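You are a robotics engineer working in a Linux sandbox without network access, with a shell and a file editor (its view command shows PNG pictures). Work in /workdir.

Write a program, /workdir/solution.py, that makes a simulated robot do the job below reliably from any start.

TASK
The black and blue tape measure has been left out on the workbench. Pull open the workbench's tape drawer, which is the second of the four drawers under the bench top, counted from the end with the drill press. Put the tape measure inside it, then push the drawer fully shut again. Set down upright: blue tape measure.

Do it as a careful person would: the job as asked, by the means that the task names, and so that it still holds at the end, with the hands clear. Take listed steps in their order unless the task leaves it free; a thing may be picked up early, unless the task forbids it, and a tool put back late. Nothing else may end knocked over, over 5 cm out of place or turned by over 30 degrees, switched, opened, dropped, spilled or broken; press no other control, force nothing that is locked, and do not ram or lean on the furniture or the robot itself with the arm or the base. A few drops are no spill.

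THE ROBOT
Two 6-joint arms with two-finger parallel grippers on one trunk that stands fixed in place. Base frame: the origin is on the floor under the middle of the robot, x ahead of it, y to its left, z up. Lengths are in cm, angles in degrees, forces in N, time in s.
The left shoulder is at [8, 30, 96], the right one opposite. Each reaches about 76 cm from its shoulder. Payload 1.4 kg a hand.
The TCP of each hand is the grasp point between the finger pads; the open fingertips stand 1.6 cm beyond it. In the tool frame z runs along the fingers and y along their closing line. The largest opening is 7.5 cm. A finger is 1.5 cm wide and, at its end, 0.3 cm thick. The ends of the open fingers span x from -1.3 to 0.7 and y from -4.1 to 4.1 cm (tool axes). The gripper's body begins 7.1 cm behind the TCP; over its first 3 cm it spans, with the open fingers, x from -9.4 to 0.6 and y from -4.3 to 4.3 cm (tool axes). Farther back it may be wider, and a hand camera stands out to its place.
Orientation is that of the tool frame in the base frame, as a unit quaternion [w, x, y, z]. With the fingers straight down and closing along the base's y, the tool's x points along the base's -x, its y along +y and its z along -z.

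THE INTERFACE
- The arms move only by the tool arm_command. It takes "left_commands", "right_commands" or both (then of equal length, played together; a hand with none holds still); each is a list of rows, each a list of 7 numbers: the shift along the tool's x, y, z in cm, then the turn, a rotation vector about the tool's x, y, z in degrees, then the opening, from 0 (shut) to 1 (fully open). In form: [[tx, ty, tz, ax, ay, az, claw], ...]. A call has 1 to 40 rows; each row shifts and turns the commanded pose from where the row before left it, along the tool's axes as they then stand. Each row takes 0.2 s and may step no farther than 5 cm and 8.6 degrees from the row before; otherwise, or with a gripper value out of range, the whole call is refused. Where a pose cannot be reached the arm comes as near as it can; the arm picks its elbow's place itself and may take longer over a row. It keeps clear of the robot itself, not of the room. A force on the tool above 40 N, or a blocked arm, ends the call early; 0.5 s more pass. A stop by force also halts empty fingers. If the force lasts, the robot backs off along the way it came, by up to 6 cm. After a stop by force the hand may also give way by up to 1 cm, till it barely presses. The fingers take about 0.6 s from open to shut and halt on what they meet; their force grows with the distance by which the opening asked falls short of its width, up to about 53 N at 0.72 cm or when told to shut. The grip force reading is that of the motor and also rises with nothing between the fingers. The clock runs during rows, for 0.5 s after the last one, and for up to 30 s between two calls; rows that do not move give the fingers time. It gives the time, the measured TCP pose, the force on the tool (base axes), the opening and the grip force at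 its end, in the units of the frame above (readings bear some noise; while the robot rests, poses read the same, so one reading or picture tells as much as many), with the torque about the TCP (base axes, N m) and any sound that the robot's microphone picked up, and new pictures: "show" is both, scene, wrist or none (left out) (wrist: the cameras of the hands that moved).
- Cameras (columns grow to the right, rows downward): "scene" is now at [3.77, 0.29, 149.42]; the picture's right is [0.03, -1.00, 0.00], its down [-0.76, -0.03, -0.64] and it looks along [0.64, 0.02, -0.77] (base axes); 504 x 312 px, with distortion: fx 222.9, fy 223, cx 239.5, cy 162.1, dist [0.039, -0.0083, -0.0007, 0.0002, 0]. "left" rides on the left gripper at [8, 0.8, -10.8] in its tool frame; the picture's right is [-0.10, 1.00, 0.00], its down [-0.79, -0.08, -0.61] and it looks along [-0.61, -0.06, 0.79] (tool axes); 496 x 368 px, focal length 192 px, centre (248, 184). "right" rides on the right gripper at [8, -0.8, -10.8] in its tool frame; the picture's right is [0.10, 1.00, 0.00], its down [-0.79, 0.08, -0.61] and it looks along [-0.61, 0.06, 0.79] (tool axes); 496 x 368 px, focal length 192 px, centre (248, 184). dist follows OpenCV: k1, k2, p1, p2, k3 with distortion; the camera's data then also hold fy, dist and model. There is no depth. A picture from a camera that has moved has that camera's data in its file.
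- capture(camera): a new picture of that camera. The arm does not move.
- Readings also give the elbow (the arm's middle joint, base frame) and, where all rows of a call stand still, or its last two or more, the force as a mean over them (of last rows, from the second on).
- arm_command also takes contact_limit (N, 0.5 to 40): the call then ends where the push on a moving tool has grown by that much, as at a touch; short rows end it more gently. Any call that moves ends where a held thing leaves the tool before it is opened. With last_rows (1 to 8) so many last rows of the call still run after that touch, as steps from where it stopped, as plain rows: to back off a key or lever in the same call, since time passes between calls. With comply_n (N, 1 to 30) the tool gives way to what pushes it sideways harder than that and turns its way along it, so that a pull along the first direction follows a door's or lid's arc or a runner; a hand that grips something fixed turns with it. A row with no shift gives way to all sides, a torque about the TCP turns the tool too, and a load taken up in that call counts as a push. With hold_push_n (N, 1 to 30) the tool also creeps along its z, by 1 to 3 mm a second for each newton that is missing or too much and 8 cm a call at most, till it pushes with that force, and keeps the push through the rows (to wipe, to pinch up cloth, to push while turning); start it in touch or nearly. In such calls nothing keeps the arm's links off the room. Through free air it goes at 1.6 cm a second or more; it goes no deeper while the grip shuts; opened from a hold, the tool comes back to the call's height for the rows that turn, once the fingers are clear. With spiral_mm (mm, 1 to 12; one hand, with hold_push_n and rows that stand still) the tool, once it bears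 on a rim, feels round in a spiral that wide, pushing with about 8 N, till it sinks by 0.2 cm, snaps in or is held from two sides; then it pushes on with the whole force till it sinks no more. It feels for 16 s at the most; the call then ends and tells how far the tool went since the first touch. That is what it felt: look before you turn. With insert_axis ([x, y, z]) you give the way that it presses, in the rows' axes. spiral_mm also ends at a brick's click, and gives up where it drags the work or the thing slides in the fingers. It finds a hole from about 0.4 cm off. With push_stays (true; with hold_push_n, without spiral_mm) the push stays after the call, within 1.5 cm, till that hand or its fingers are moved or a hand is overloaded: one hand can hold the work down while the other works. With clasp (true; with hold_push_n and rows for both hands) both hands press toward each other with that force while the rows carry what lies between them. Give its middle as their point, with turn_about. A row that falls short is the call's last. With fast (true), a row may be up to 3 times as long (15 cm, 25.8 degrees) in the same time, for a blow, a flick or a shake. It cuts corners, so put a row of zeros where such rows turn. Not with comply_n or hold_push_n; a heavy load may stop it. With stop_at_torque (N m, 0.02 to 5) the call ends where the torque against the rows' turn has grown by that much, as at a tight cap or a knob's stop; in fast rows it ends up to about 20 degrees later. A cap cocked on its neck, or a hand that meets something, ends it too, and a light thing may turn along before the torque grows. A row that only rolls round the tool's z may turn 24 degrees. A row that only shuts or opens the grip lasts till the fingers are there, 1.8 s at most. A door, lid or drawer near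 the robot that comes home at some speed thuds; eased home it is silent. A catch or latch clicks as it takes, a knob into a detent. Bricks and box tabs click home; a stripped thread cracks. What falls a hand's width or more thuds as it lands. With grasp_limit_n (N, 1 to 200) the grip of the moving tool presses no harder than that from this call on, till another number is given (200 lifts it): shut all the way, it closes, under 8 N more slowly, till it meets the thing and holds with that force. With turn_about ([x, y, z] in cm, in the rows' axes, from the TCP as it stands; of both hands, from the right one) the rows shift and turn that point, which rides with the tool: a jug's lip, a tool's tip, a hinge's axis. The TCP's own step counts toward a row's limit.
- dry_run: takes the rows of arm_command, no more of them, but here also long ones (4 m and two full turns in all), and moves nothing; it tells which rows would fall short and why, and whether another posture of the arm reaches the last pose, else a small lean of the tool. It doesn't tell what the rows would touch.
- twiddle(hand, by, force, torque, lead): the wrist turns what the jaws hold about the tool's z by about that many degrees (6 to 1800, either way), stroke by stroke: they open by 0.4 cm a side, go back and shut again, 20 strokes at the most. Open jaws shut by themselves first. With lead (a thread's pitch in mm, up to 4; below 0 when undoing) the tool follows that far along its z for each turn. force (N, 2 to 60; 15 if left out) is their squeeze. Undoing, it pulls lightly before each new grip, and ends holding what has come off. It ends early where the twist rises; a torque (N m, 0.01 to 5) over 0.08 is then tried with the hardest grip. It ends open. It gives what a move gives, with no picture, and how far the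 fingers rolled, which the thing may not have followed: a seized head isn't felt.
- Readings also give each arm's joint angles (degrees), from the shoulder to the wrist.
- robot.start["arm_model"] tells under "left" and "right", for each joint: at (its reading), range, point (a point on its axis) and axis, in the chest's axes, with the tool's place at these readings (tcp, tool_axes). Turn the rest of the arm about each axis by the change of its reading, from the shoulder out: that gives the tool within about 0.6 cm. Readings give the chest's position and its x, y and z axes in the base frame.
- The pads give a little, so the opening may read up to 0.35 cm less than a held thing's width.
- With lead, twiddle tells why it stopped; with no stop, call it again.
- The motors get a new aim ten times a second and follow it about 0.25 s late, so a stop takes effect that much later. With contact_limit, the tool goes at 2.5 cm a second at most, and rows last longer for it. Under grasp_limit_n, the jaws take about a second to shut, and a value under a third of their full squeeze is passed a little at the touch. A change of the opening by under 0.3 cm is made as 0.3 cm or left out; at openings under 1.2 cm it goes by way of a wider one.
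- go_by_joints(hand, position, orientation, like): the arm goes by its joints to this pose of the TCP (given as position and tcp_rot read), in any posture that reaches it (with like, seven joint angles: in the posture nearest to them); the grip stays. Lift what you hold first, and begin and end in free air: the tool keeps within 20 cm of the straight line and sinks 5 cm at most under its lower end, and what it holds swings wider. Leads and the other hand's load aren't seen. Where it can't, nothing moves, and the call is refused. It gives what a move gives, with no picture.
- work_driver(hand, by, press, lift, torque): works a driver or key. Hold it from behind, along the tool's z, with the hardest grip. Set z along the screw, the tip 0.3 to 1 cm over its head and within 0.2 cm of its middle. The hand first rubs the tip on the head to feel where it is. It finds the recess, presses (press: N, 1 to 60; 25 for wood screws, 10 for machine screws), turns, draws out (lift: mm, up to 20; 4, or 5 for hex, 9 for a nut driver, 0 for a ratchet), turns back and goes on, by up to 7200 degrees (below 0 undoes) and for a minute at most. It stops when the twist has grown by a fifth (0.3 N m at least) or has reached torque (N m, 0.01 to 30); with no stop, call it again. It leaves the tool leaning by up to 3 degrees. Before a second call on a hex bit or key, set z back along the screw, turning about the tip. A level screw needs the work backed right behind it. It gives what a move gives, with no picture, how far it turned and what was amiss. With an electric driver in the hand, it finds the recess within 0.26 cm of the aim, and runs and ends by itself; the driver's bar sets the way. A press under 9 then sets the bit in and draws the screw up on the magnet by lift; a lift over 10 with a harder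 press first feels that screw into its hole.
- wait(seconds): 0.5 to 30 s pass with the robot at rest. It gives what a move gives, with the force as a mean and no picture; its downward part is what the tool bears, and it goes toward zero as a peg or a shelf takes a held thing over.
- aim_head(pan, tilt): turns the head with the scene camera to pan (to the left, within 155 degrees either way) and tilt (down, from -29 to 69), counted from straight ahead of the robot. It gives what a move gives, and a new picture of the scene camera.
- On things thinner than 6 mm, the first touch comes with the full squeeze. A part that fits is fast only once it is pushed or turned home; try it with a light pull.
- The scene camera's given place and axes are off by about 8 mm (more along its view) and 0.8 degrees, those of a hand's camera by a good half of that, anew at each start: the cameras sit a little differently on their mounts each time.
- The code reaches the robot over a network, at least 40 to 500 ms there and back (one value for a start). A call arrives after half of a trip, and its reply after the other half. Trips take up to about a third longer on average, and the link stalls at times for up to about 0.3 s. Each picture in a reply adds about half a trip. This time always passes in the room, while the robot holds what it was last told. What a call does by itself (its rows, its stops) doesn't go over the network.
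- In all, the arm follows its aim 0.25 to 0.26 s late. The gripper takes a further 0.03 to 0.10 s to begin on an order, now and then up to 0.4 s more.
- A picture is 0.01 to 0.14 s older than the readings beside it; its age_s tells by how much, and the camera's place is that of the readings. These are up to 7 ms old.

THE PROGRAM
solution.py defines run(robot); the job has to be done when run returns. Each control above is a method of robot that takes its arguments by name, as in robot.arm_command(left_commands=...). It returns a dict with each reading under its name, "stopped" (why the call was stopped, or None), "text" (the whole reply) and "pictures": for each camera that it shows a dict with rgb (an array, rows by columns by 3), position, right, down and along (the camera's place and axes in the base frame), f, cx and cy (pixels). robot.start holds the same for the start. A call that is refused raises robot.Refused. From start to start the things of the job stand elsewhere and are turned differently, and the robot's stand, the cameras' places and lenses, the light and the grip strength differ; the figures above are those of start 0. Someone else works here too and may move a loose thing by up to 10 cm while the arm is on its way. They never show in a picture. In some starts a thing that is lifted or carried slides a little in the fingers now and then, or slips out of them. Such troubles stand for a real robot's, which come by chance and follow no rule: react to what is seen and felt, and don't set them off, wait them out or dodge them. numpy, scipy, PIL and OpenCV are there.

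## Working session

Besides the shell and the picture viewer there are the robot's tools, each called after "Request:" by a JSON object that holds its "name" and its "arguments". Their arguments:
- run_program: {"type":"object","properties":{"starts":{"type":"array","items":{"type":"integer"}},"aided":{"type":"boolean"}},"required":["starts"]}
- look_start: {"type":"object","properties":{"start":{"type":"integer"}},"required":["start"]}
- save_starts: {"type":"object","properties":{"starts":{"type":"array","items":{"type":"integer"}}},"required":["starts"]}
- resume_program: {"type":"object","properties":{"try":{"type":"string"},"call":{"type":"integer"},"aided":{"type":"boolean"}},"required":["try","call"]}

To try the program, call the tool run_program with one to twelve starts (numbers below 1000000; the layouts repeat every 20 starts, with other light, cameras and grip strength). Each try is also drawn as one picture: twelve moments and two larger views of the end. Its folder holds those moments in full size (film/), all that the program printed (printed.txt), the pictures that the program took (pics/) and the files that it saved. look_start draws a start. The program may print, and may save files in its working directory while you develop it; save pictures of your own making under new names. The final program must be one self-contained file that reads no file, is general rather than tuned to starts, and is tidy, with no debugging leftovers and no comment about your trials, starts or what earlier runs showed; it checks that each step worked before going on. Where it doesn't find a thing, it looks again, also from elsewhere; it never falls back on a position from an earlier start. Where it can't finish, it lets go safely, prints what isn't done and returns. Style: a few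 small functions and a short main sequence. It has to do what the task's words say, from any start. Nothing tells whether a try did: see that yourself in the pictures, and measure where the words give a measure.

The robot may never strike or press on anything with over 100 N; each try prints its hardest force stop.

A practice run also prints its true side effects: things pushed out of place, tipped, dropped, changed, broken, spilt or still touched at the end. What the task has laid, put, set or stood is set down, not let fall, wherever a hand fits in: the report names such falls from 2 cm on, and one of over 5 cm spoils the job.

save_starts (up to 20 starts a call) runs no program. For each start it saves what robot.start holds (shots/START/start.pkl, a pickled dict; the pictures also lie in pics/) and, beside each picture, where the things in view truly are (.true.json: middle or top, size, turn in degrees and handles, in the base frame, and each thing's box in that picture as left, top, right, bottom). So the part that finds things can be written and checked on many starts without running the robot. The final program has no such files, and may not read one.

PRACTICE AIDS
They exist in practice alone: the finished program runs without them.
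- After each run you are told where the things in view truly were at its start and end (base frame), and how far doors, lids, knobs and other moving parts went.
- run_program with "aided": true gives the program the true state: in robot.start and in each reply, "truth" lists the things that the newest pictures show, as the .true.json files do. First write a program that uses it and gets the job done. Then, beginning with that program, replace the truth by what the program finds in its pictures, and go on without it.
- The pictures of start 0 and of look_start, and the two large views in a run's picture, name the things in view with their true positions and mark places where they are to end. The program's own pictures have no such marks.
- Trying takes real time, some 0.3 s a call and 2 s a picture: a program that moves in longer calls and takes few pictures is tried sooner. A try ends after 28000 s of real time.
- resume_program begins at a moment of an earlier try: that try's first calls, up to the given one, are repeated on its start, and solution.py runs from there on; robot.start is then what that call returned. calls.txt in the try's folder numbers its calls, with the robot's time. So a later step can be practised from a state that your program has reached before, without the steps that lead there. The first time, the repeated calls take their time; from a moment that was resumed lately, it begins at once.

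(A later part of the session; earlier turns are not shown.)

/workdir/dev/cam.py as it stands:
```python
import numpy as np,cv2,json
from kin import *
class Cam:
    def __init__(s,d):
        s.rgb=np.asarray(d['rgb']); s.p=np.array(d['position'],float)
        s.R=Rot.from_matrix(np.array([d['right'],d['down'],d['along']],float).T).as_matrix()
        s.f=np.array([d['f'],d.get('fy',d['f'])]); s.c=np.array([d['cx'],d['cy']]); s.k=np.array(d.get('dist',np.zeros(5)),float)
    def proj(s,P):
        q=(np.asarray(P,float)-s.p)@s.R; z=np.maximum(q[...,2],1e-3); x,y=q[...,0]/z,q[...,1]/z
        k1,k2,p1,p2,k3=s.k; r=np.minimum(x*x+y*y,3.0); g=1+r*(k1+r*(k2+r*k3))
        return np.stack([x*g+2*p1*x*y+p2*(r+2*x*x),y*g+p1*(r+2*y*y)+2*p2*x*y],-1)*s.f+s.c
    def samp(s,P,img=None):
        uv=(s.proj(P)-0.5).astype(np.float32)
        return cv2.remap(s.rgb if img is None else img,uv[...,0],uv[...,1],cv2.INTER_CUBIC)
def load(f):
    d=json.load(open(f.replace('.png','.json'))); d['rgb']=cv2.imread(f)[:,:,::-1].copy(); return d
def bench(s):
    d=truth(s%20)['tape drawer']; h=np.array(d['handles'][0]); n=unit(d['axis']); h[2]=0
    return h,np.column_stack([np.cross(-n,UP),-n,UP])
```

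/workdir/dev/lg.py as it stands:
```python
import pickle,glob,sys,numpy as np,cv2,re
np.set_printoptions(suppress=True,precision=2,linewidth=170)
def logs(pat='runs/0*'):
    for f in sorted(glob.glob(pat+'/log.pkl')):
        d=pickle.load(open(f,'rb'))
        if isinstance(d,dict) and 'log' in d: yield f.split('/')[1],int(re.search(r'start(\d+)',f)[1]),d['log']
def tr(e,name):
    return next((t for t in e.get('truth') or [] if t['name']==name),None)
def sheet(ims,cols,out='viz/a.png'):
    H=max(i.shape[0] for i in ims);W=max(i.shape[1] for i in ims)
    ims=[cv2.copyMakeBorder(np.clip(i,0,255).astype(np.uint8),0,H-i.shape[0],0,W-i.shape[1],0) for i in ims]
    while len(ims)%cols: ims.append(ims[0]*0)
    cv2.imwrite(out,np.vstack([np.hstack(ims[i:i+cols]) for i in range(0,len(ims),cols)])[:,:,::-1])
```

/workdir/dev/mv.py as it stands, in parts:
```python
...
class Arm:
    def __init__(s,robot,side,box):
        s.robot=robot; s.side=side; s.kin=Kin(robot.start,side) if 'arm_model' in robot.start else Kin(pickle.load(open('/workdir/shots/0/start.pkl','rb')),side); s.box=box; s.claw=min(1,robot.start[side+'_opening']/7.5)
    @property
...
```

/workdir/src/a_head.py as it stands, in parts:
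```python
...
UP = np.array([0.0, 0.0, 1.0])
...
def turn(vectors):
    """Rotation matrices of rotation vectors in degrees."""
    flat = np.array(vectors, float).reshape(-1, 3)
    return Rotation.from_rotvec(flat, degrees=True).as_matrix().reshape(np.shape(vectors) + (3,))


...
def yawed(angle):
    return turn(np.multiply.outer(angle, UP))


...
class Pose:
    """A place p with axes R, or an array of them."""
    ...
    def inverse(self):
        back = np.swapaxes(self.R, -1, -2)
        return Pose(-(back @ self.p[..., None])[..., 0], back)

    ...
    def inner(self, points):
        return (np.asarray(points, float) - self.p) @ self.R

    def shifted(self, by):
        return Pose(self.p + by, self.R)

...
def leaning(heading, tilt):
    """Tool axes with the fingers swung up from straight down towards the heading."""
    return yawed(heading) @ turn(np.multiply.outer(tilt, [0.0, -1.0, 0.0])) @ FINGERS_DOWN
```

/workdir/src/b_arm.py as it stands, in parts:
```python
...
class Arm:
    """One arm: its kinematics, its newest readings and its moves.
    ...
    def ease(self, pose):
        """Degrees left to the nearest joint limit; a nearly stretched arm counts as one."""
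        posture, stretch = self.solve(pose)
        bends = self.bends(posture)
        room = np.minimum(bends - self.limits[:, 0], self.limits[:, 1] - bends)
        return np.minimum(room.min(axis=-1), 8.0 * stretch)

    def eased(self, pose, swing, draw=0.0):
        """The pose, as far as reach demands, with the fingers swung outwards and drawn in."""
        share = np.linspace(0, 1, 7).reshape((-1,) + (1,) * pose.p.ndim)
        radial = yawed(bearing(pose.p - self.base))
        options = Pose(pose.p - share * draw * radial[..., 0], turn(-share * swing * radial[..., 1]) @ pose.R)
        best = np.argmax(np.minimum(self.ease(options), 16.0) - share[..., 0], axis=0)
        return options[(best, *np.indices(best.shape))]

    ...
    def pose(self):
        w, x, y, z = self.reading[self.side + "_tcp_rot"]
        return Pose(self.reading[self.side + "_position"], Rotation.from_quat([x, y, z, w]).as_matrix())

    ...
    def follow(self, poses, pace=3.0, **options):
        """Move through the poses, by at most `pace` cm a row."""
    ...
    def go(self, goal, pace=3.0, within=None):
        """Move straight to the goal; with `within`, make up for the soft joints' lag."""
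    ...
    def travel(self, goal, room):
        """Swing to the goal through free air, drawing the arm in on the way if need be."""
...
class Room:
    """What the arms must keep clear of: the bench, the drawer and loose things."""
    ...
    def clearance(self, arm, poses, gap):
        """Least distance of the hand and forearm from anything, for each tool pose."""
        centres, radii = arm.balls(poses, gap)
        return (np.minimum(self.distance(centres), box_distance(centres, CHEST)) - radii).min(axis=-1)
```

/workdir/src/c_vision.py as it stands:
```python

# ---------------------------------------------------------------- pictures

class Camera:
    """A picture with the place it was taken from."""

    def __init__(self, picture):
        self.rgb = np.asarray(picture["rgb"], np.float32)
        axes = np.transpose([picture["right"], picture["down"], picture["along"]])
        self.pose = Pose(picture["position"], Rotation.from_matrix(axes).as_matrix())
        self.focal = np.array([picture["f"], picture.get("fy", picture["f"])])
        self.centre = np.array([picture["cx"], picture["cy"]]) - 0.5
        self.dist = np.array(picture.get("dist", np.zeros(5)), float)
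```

View /workdir/viz/a.png

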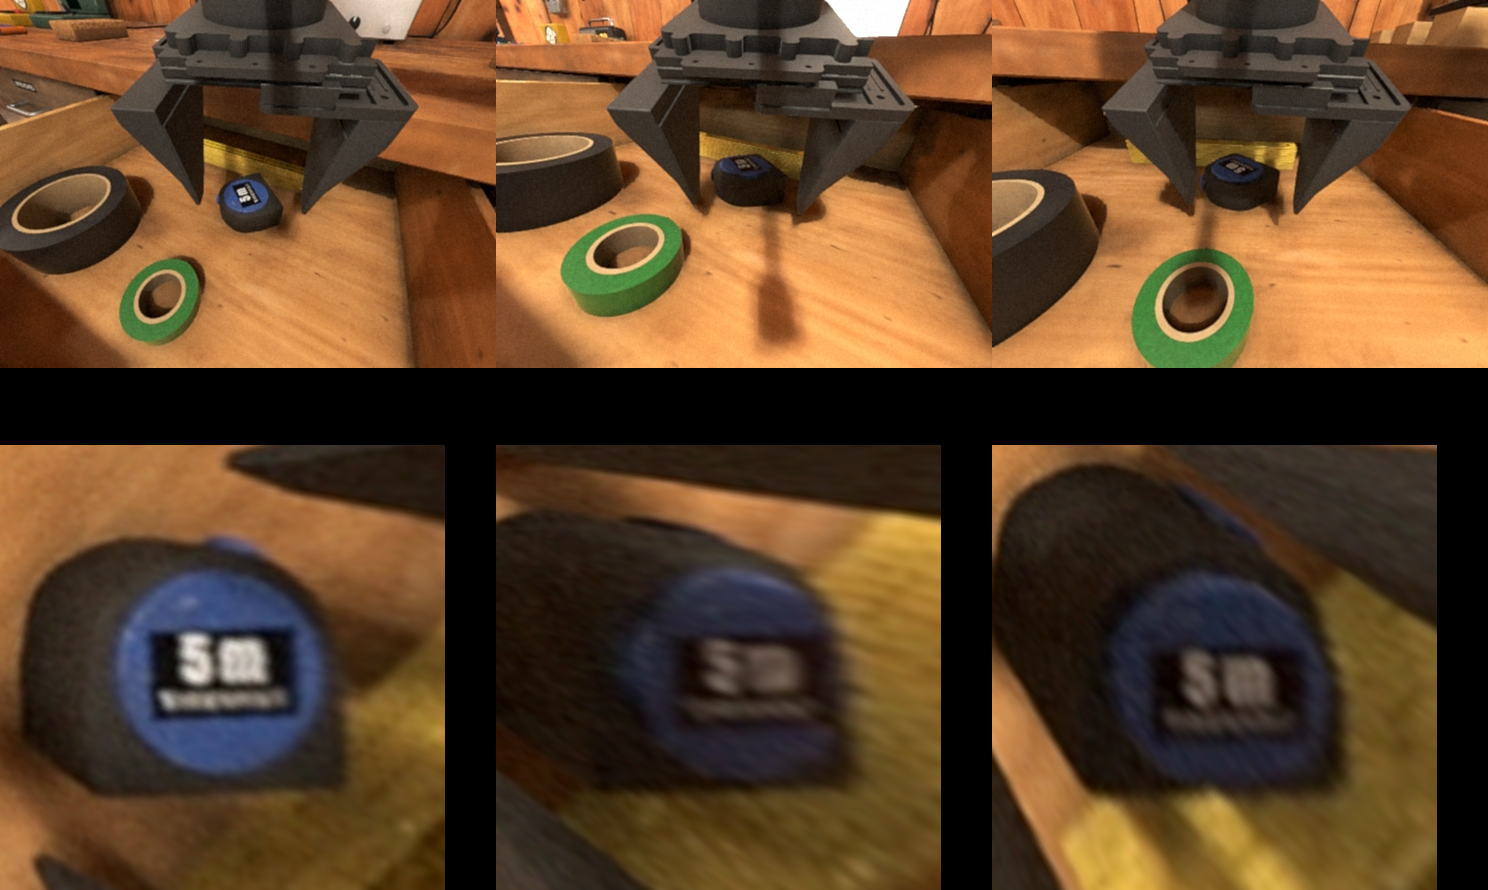

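```bash
cd /workdir && cat > dev/shape.py <<'E'

import pickle
def run(robot):
    arms=[Arm(robot,s) for s in('left','right')]; arm=arms[1]; L=[]
    for a in arms: a.follow([a.eased(a.pose.shifted(13.0 * UP), 20.0), a.rest])
    T={t['name']:t for t in robot.capture(camera='scene')['truth']}; print(T['tape measure'])
    c=np.array(T['tape measure']['centre']); h=np.array(T['tape drawer']['handles'][0])*[1,1,0]; room=Room(Pose(h,yawed(-135.0)))
    room.clutter={'t':np.array([room.bench.inner(c+[x,y,3.4]) for x in(-3,0,3) for y in(-3,0,3)])}
    for i,hd in enumerate([-120,-90,-60,-30,0,30,60,90,120]):
        best=None
        for tilt in range(-20,50,5):
          for sw in(-20,0,20):
            for up in(4,6,8,10):
              for back in(9,11,13):
                R=turn(sw*yawed(float(hd))[:,0])@leaning(hd,tilt); eye=c-back*yawed(float(hd))[:,0]+up*UP
                g=Pose(eye-R@[8,-.8,-10.8],R); q=g.inner(c)-[8,-.8,-10.8]; v=q@[-.79,.08,-.61]/(q@[-.61,.06,.79])
                if arm.ease(g)>6 and room.clearance(arm,g,7.5)>2 and -0.62<v<0.2:
                    sc=up+back*.5+abs(sw)*.1
                    if best is None or sc<best[0]: best=sc,g
        if best is None: print(hd,'none'); continue
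        g=best[1]; arm.travel(arm.eased(g.shifted(6*UP),20),room); arm.go(g,pace=1.5,within=0.5)
        r=robot.capture(camera='right'); L.append(dict(pic=r['pictures']['right'],truth=r['truth'],tool=(arm.pose.p,arm.pose.R),gap=arm.opening,tag='tape',cam='right'))
        arm.go(arm.eased(g.shifted(6*UP),20))
    pickle.dump(dict(log=L),open('log.pkl','wb'))
E
cat src/a_head.py src/b_arm.py src/c_vision.py dev/shape.py > solution.py
```

```text
(no output)
```

Request:
{"name": "run_program", "arguments": {"starts": [17], "aided": true}}

```text
start 17: the program ran to its end; ended at 55 s after 30 calls; force stops 0; side effects: none; picture: runs/012_start17/film.png
truly, at the start (base frame, cm): tape drawer middle [68.4, -27.0, 77.7], slid to 0.0 (shut 0.0, open 33.0); tape measure middle [49.8, -21.3, 93.3], turned -129.0 degrees; pine block middle [37.8, -40.7, 91.9], turned -135.0 degrees; pine block middle [42.8, -45.6, 91.9], turned -135.0 degrees; pine block middle [47.7, -50.6, 91.9], turned -135.0 degrees; rag drawer middle [34.8, -60.6, 77.7], slid to 0.0 (shut 0.0, open 33.0)
truly, at the end (base frame, cm): tape drawer middle [68.4, -27.0, 77.7], slid to 0.0 (shut 0.0, open 33.0); tape measure middle [49.8, -21.3, 93.3], turned -129.0 degrees; pine block middle [37.8, -40.7, 91.9], turned -135.0 degrees; pine block middle [42.8, -45.6, 91.9], turned -135.0 degrees; pine block middle [47.7, -50.6, 91.9], turned -135.0 degrees
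truly, parts that move: tape drawer slides from 0 (shut) to 330 (open) mm: 0 at the start, 0 to 0 on the way, 0 at the end; rag drawer slides from 0 (shut) to 330 (open) mm: 0 at the start, 0 to 0 on the way, 0 at the end; chuck guard turns from 0 (shut) to 100 (open) degrees: 100 at the start, 100 to 100 on the way, 100 at the end; drill switch turns from 0 (shut) to 50 (open) degrees: -0 at the start, -0 to -0 on the way, -0 at the end; drill chuck turns from 0 (shut) to 360 (open) degrees: 0 at the start, 0 to 0 on the way, 0 at the end; drill quill slides from 0 (shut) to 55 (open) mm: -0 at the start, -0 to -0 on the way, -0 at the end; ultrasonic bath timer knob turns from 0 (shut) to 270 (open) degrees: 0 at the start, 0 to 0 on the way, 0 at the end; ultrasonic bath power button slides from 0 (shut) to 2 (open) mm: -0 at the start, -0 to -0 on the way, -0 at the end
{'name': 'tape measure', 'centre': [49.8, -21.3, 93.3], 'size': [7.2, 3.2, 6.7], 'yaw': -129.0, 'tilt': 1, 'foot_top_z': [90.0, 96.7]}
-120 none
-90 none
120 none
```

```bash
cd /workdir && cat > dev/t7.py <<'E'
import sys; sys.path.insert(0,'dev')
from lg import *; from cam import Cam
ims=[]
for n,s,L in logs('runs/012*'):
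    for e in L:
        c=Cam(e['pic']); t=np.array(tr(e,'tape measure')['centre']); u,v=c.proj(t).astype(int); print(u,v)
        im=cv2.copyMakeBorder(c.rgb,80,80,80,80,0)[v+10:v+150,u+10:u+150][::-1,::-1]
        ims.append(cv2.resize(255*(im/255.)**0.7,None,fx=3.3,fy=3.3,interpolation=cv2.INTER_CUBIC))
sheet(ims,3)
E
python dev/t7.py
```

```text
241 72
245 64
245 67
249 69
245 64
293 81
```

View /workdir/viz/a.png

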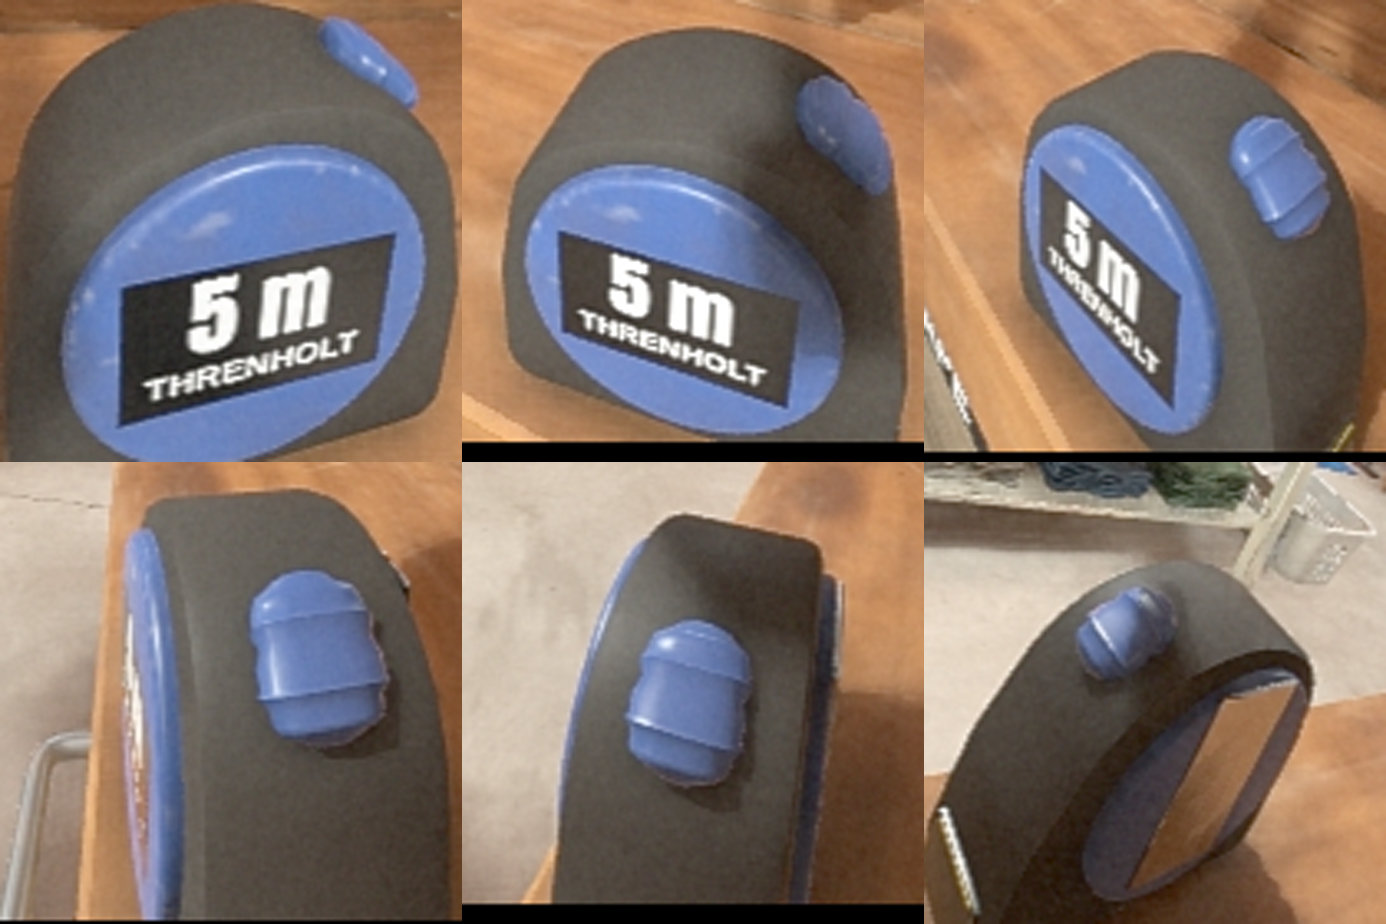

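```bash
cd /workdir && cat > dev/t7.py <<'E'
import sys; sys.path.insert(0,'dev')
from lg import *; from cam import Cam
ims=[]
for n,s,L in logs('runs/009*'):
    if s not in(4,13,0): continue
    for e in L:
        if e['tag']=='handle': ims.append(cv2.resize(np.ascontiguousarray(np.rot90(e['pic']['rgb'],1)),None,fx=.8,fy=.8,interpolation=cv2.INTER_AREA))
sheet(ims,5)
E
python dev/t7.py
```

```text
(no output)
```

View /workdir/viz/a.png

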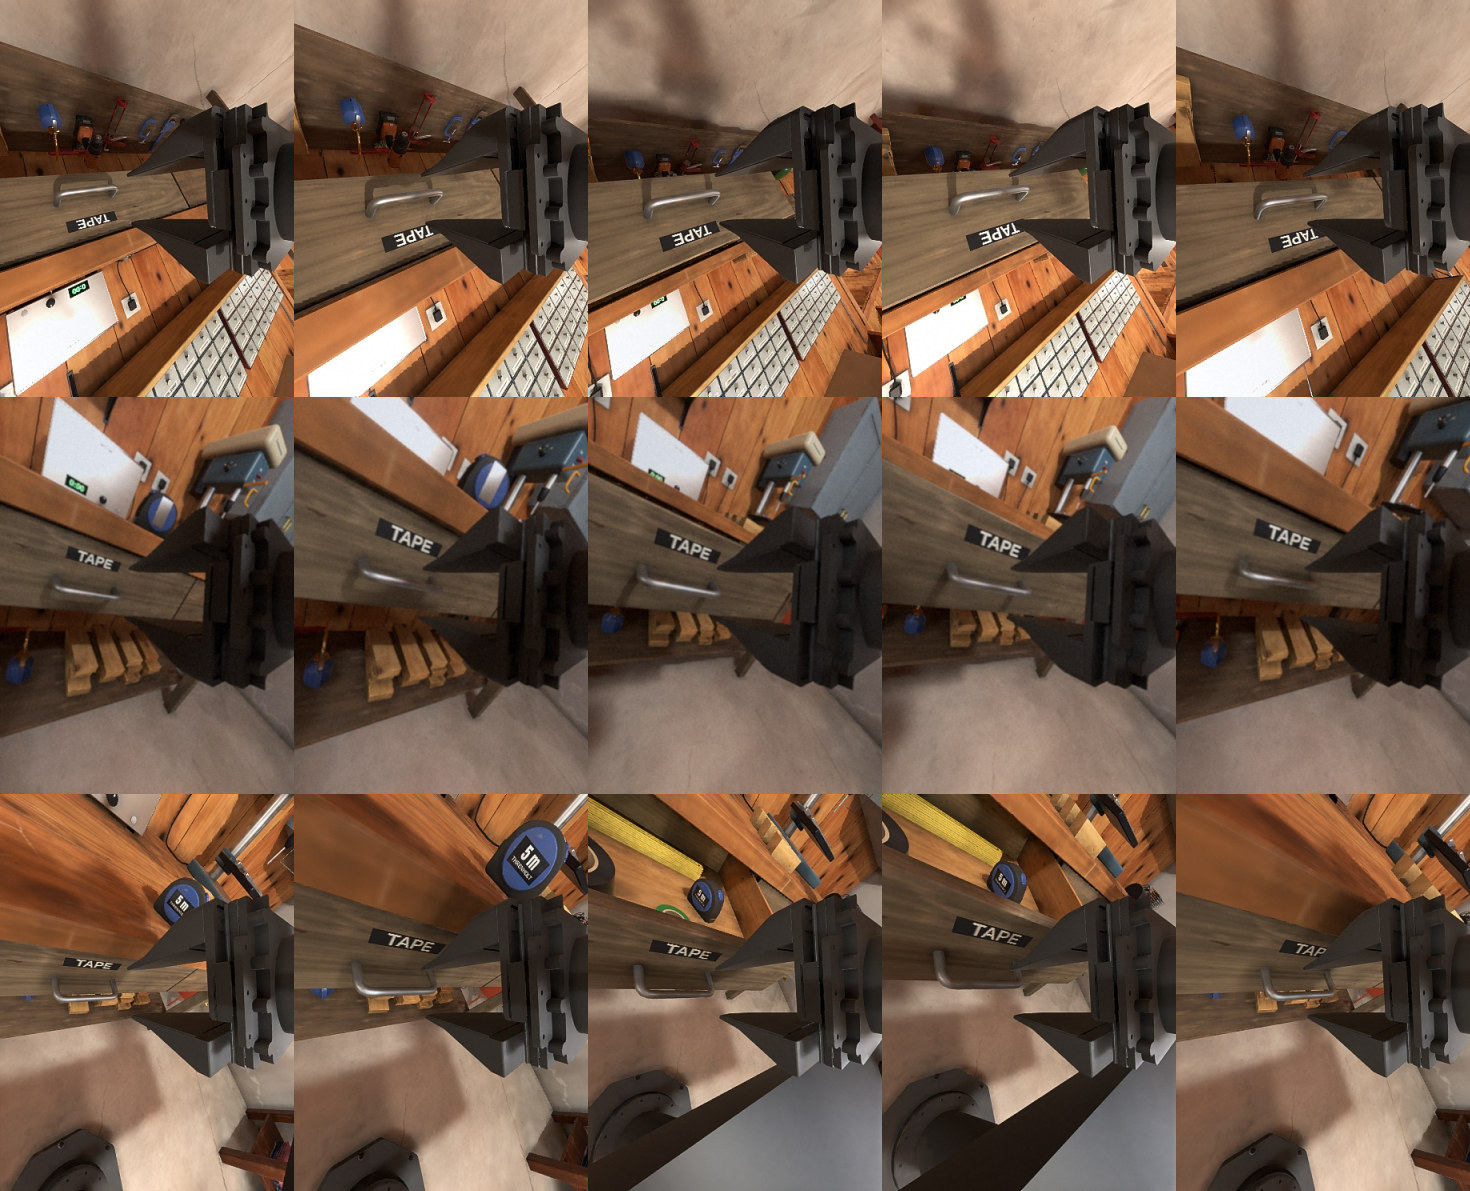

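```bash
cd /workdir && cat > dev/t7.py <<'E'
import sys; sys.path.insert(0,'dev')
from lg import *; from cam import Cam,bench
ims=[]
for n,s,L in logs('runs/0[01][09]*'):
    o,B=bench(s)
    for e in [e for e in L if e['tag']=='handle'][1:2]:
        c=Cam(e['pic']); h=np.array(tr(e,'tape drawer')['handles'][0])*[1,1,0]
        u=np.arange(-7,7,0.04); z=np.arange(86,79.5,-0.04); P=h+np.stack(np.broadcast_arrays(u[None],3.5,z[:,None]),-1)@B.T
        im=c.samp(P).astype(np.float32); im=im*120/np.median(im); cv2.putText(im,str(s),(3,14),0,.5,(0,255,0)); 
        cv2.rectangle(im,(75,55),(275,105),(0,255,0),1); ims.append(im)
sheet(ims,4)
E
python dev/t7.py
```

```text
(no output)
```

View /workdir/viz/a.png

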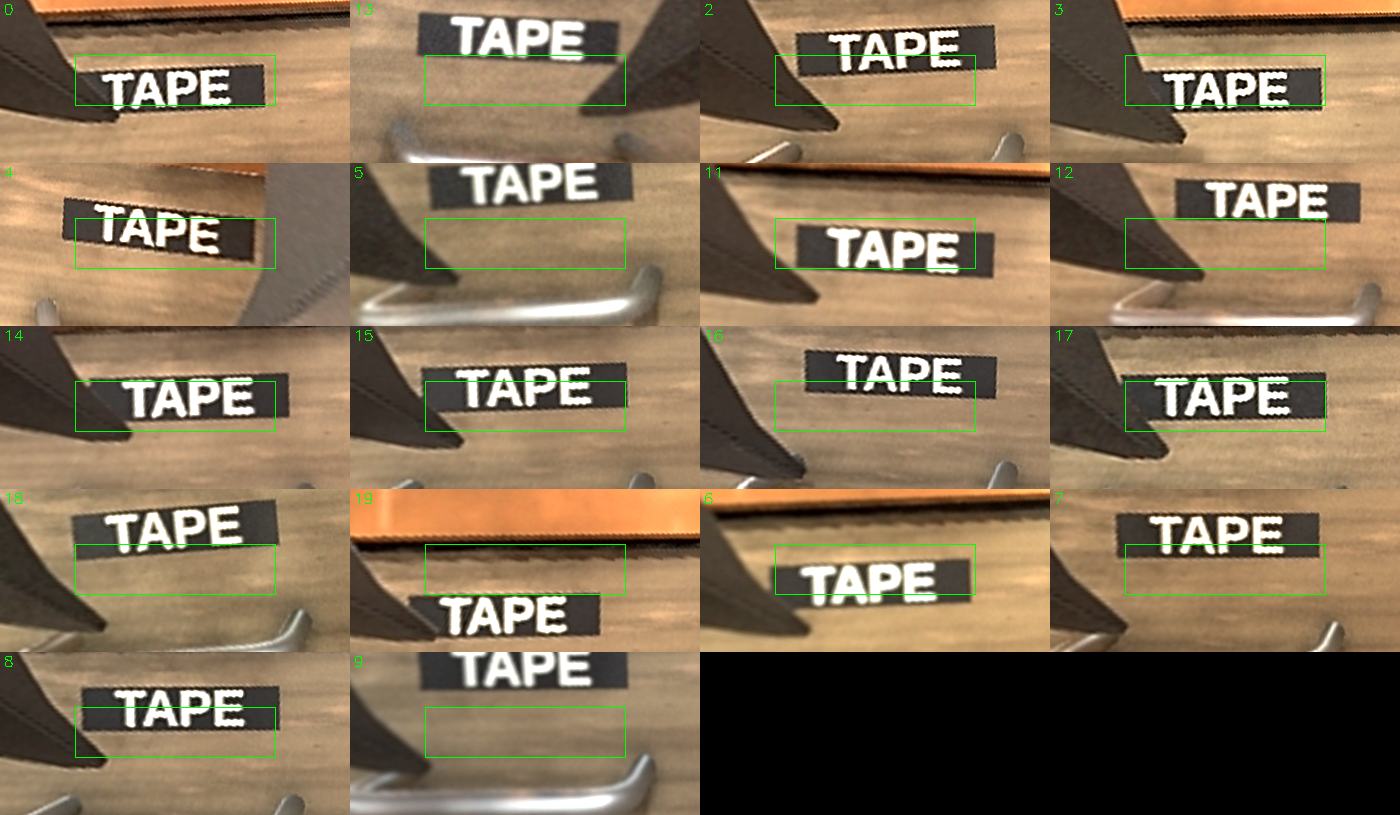

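```bash
cd /workdir && cat > dev/t7.py <<'E'
import sys; sys.path.insert(0,'dev')
from lg import *; from cam import Cam,bench
from scipy.spatial.transform import Rotation
ims=[]; acc={}
for s in range(20):
    S=pickle.load(open(f'shots/{s}/start.pkl','rb'))
    for side in('right',):
        c=Cam(S['pictures'][side]); w,x,y,z=S[side+'_tcp_rot']; R=Rotation.from_quat([x,y,z,w]).as_matrix(); p=np.array(S[side+'_position'])
        print(s,((c.p-p)@R).round(2),(R.T@c.R[:,2]).round(3),c.f,c.c,c.k,c.rgb.shape)
        im=c.rgb.copy()
        for q in([0,3.75,1.6],[0,-3.75,1.6]): cv2.circle(im,tuple(c.proj(p+R@q).astype(int)),2,(0,255,0),-1)
        ims.append(im[120:330,90:430][::-1,::-1])
sheet(ims,4)
E
python dev/t7.py
```

```text
0 [  8.1   -0.8  -10.88] [-0.61  0.06  0.79] [191.5 191.5] [248. 184.] [0. 0. 0. 0. 0.] (368, 496, 3)
1 [  8.05  -0.74 -10.85] [-0.61  0.06  0.79] [191.5 191.5] [248. 184.] [0. 0. 0. 0. 0.] (368, 496, 3)
2 [  7.92  -0.71 -10.86] [-0.61  0.06  0.79] [191.5 191.5] [248. 184.] [0. 0. 0. 0. 0.] (368, 496, 3)
3 [  7.89  -0.76 -10.88] [-0.61  0.06  0.79] [191.5 191.5] [248. 184.] [0. 0. 0. 0. 0.] (368, 496, 3)
4 [  8.06  -0.84 -10.84] [-0.61  0.06  0.79] [191.5 191.5] [248. 184.] [0. 0. 0. 0. 0.] (368, 496, 3)
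5 [  8.03  -0.8  -10.86] [-0.61  0.06  0.79] [191.5 191.5] [248. 184.] [0. 0. 0. 0. 0.] (368, 496, 3)
6 [  7.91  -0.76 -10.87] [-0.61  0.06  0.79] [191.5 191.5] [248. 184.] [0. 0. 0. 0. 0.] (368, 496, 3)
7 [  7.9   -0.84 -10.84] [-0.61  0.06  0.79] [191.5 191.5] [248. 184.] [0. 0. 0. 0. 0.] (368, 496, 3)
8 [  8.09  -0.72 -10.88] [-0.61  0.06  0.79] [191.5 191.5] [248. 184.] [0. 0. 0. 0. 0.] (368, 496, 3)
9 [  7.85  -0.77 -10.88] [-0.61  0.06  0.79] [191.5 191.5] [248. 184.] [0. 0. 0. 0. 0.] (368, 496, 3)
10 [  7.99  -0.85 -10.87] [-0.61  0.06  0.79] [191.5 191.5] [248. 184.] [0. 0. 0. 0. 0.] (368, 496, 3)
11 [  7.98  -0.69 -10.87] [-0.61  0.06  0.79] [191.5 191.5] [248. 184.] [0. 0. 0. 0. 0.] (368, 496, 3)
12 [  8.07  -0.68 -10.88] [-0.61  0.06  0.79] [191.5 191.5] [248. 184.] [0. 0. 0. 0. 0.] (368, 496, 3)
13 [  7.9   -0.82 -10.86] [-0.61  0.06  0.79] [191.5 191.5] [248. 184.] [0. 0. 0. 0. 0.] (368, 496, 3)
14 [  8.05  -0.71 -10.86] [-0.61  0.06  0.79] [191.5 191.5] [248. 184.] [0. 0. 0. 0. 0.] (368, 496, 3)
15 [  7.96  -0.88 -10.89] [-0.61  0.06  0.79] [191.5 191.5] [248. 184.] [0. 0. 0. 0. 0.] (368, 496, 3)
16 [  8.09  -0.76 -10.9 ] [-0.61  0.06  0.79] [191.5 191.5] [248. 184.] [0. 0. 0. 0. 0.] (368, 496, 3)
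17 [  7.9   -0.82 -10.85] [-0.61  0.06  0.79] [191.5 191.5] [248. 184.] [0. 0. 0. 0. 0.] (368, 496, 3)
18 [  8.02  -0.72 -10.86] [-0.61  0.06  0.79] [191.5 191.5] [248. 184.] [0. 0. 0. 0. 0.] (368, 496, 3)
19 [  7.9   -0.77 -10.84] [-0.61  0.06  0.79] [191.5 191.5] [248. 184.] [0. 0. 0. 0. 0.] (368, 496, 3)
```

View /workdir/viz/a.png

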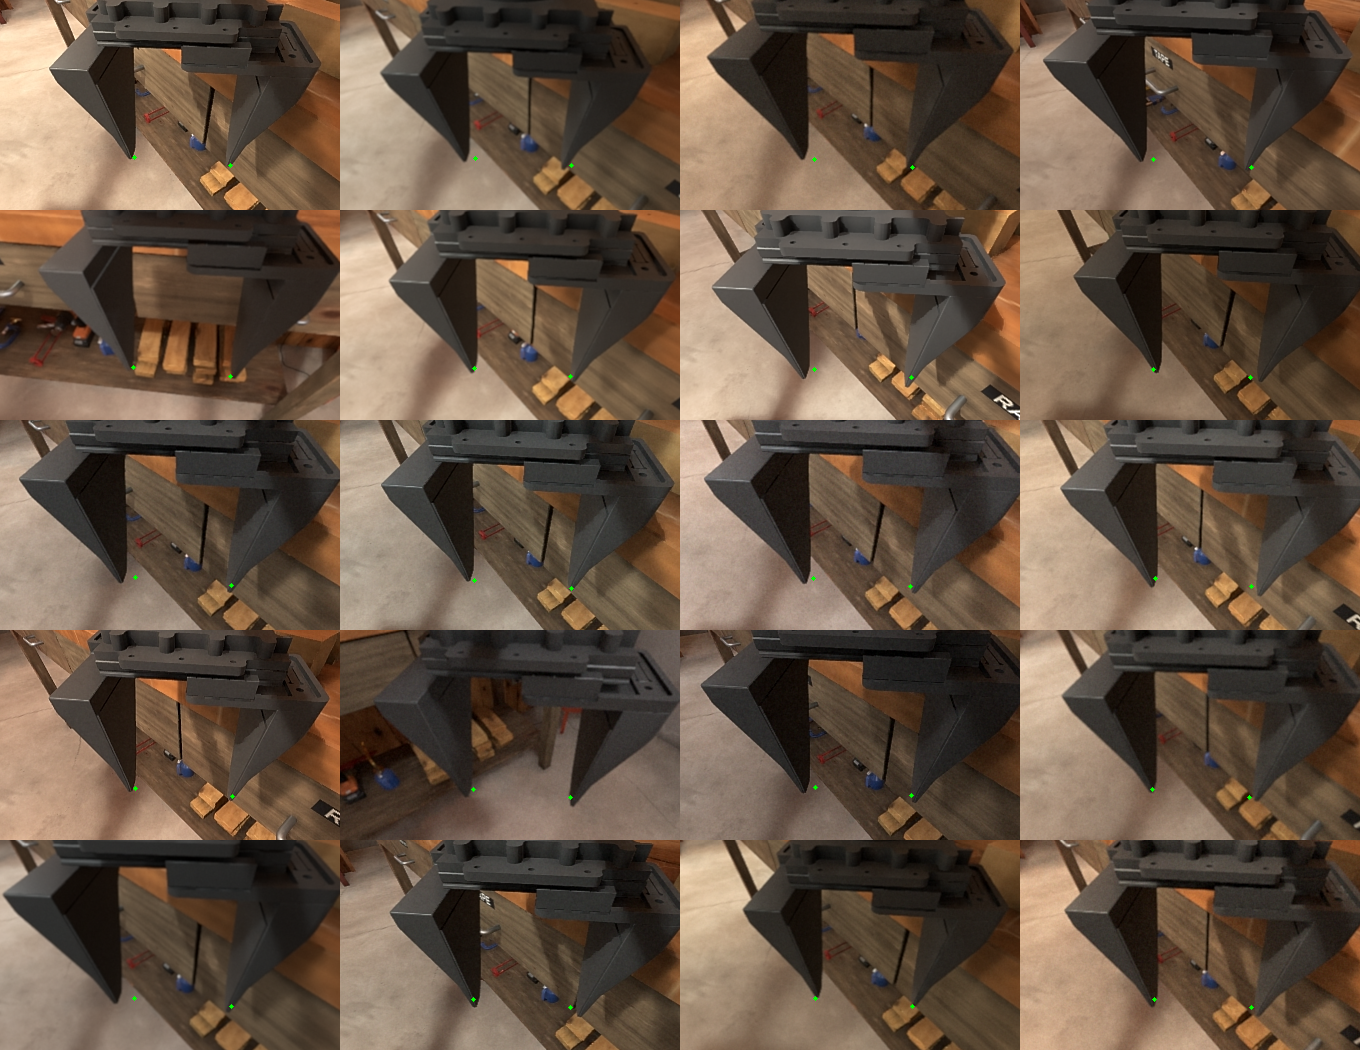

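```bash
cd /workdir && cat > dev/t7.py <<'E'
import sys; sys.path.insert(0,'dev')
from lg import *; from cam import Cam,bench
ims=[]
S=pickle.load(open(f'shots/0/start.pkl','rb'))
n,s,L=next(logs('runs/009_start0'))
for rgb in [S['pictures']['right']['rgb'],[e for e in L if e['tag']=='held'][1]['pic']['rgb']]:
    im=cv2.resize(255*(np.asarray(rgb)[150:368,90:420]/255.)**.65,None,fx=3.6,fy=3.6,interpolation=cv2.INTER_CUBIC)
    for x in range(100,420,20): cv2.line(im,(int((x+.5-90)*3.6),0),(int((x+.5-90)*3.6),999),(0,255,0),1); cv2.putText(im,str(x),(int((x-90)*3.6)+3,12),0,.45,(0,0,255))
    for y in range(160,368,20): cv2.line(im,(0,int((y+.5-150)*3.6)),(1999,int((y+.5-150)*3.6)),(0,255,0),1); cv2.putText(im,str(y),(0,int((y-150)*3.6)),0,.45,(0,0,255))
    ims.append(im)
sheet(ims,1)
E
python dev/t7.py
```

```text
(no output)
```

View /workdir/viz/a.png

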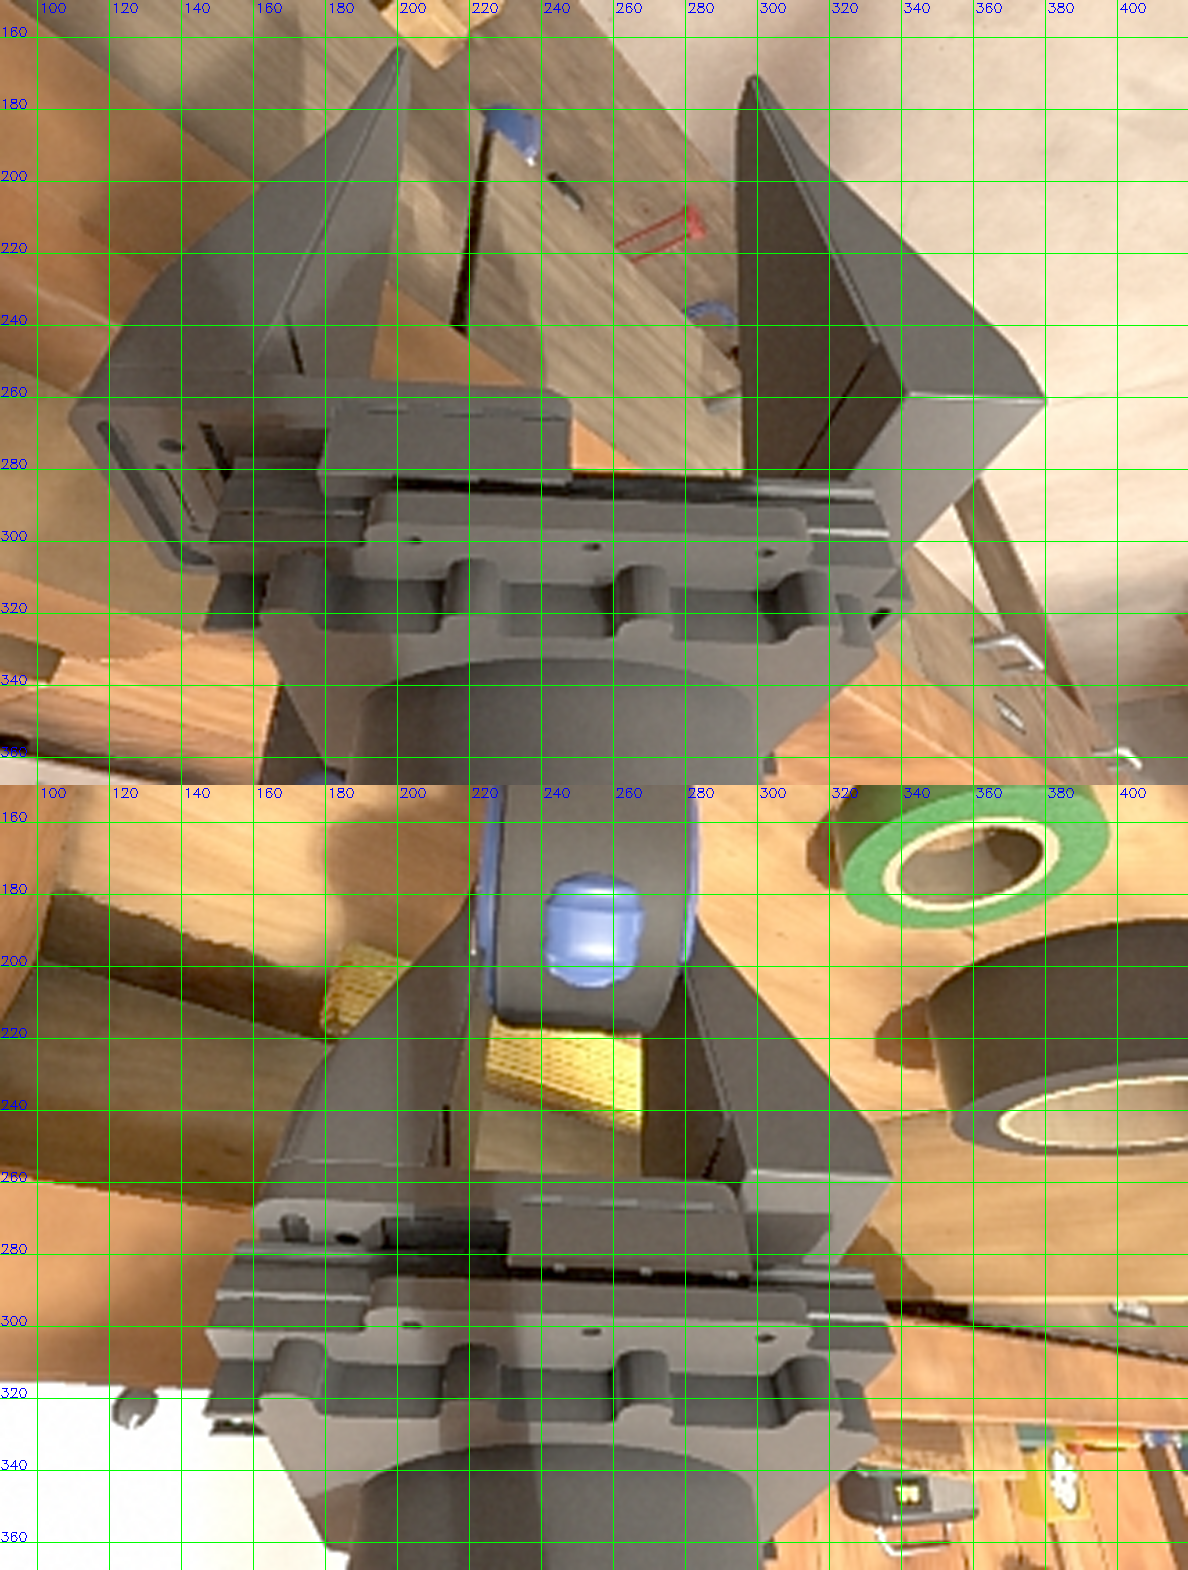

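```bash
cd /workdir && cat > src/c_vision.py <<'E'

# ---------------------------------------------------------------- pictures

class Camera:
    """A picture with the place it was taken from."""

    def __init__(self, picture):
        self.rgb = np.asarray(picture["rgb"], np.float32)
        axes = np.transpose([picture["right"], picture["down"], picture["along"]])
        self.pose = Pose(picture["position"], Rotation.from_matrix(axes).as_matrix())
        self.focal = np.array([picture["f"], picture.get("fy", picture["f"])])
        self.centre = np.array([picture["cx"], picture["cy"]]) - 0.5
        self.dist = np.array(picture.get("dist", np.zeros(5)), float)
        self.free = np.ones(self.rgb.shape[:2], np.float32)      # 0 where the robot hides the room

    def project(self, points):
        x, y, z = np.moveaxis(self.pose.inner(points).astype(np.float32), -1, 0)
        z = np.maximum(z, 0.01)
        x, y = x / z, y / z
        if self.dist.any():
            k1, k2, p1, p2, k3 = self.dist.tolist()
            r = np.minimum(x * x + y * y, 3.0)
            gain = 1 + r * (k1 + r * (k2 + r * k3)) + 2 * (p1 * y + p2 * x)
            x, y = x * gain + p2 * r, y * gain + p1 * r
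        return np.clip(np.stack([x, y], axis=-1) * self.focal + self.centre, -999, 2999).astype(np.float32)

    def sample(self, image, points):
        """Values of an image where the points show in it; 0 beyond its border."""
        pixels = self.project(points)
        values = cv2.remap(image, pixels.reshape(-1, pixels.shape[-2], 2), None, cv2.INTER_LINEAR)
        return values.reshape(pixels.shape[:-1] + image.shape[2:])


def blurred(image, sigma):
    return cv2.GaussianBlur(image, (0, 0), sigma)


def climb(score, start, spread, rounds=24):
    """The highest score near the start and its parameters, by a narrowing random search."""
    random = np.random.default_rng(0)
    mean, shape = np.array(start, float), np.diag(np.square(spread))
    for _ in range(rounds):
        trials = random.multivariate_normal(mean, shape, 80)
        steps = trials[np.argsort(-score(trials))[:12]] - mean
        mean, shape = mean + steps.mean(axis=0), (shape + steps.T @ steps / len(steps)) / 2
    return score(mean[None])[0], mean
E
cat > dev/env.py <<'E'
import sys,time; sys.path.insert(0,'dev')
from lg import *
import cam as dcam
exec(''.join(open('src/'+f).read() for f in __import__('os').environ.get('SRC','a_head.py b_arm.py c_vision.py').split()))
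def startof(s): return pickle.load(open(f'shots/{s}/start.pkl','rb'))
def toolof(S,side):
    w,x,y,z=S[side+'_tcp_rot']; return Pose(S[side+'_position'],Rotation.from_quat([x,y,z,w]).as_matrix())
E
cat > dev/t8.py <<'E'
exec(open('dev/env.py').read())
S=startof(0); c=Camera(S['pictures']['right']); c.pose=toolof(S,'right').inverse()@c.pose
obs={'tip':[(1,7.5,299,171),(-1,7.5,200,162)],'k1':[(1,7.5,317,194),(-1,7.5,183,184)],'k2':[(1,7.5,371,246),(-1,7.5,131,231),(1,3.16,332,244),(-1,3.16,176,233)],
'corner':[(1,7.5,380,261),(1,3.16,337,259)],'in1':[(1,7.5,294.5,179),(-1,7.5,203,168)],'in2':[(1,7.5,295.5,265),(-1,7.5,192,255),(1,3.16,268,262),(-1,3.16,222,258)]}
for k,o in obs.items():
    def f(p): return np.concatenate([c.project(np.array([[p[0],s*(g/2+p[1]),p[2]]]))[0]-[u,v] for s,g,u,v in o]+[[ (p[1]-{'tip':.15,'k1':.6,'in1':0,'in2':0}.get(k,p[1]))*5]])
    r=least_squares(f,[0,0.3,0],diff_step=1e-2,x_scale=1,jac=lambda p:np.array([(f(p+d*.02)-f(p-d*.02))/.04 for d in np.eye(3)]).T); print(k,r.x,r.fun)
E
python dev/t8.py
```

```text
tip [ 0.75 -0.19  0.64] [-1.02 -0.53 -1.62  0.32 -1.69]
k1 [ 1.11  0.16 -2.32] [-1.29 -0.07 -1.8  -0.16 -2.22]
k2 [ 1.12  1.67 -5.72] [-1.65 -0.6  -8.55 -0.39 -9.13 -1.39 -1.11  0.75  0.  ]
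corner [ 0.02  2.73 -5.8 ] [-0.01  0.18  0.01 -0.18  0.  ]
in1 [ 0.12 -0.35  0.68] [-0.91 -1.95 -1.76  1.69 -1.73]
in2 [-3.83 -0.14 -3.84] [-0.39 -2.38 -3.97  1.93 -4.32 -1.05 -1.07  0.68 -0.69]
```

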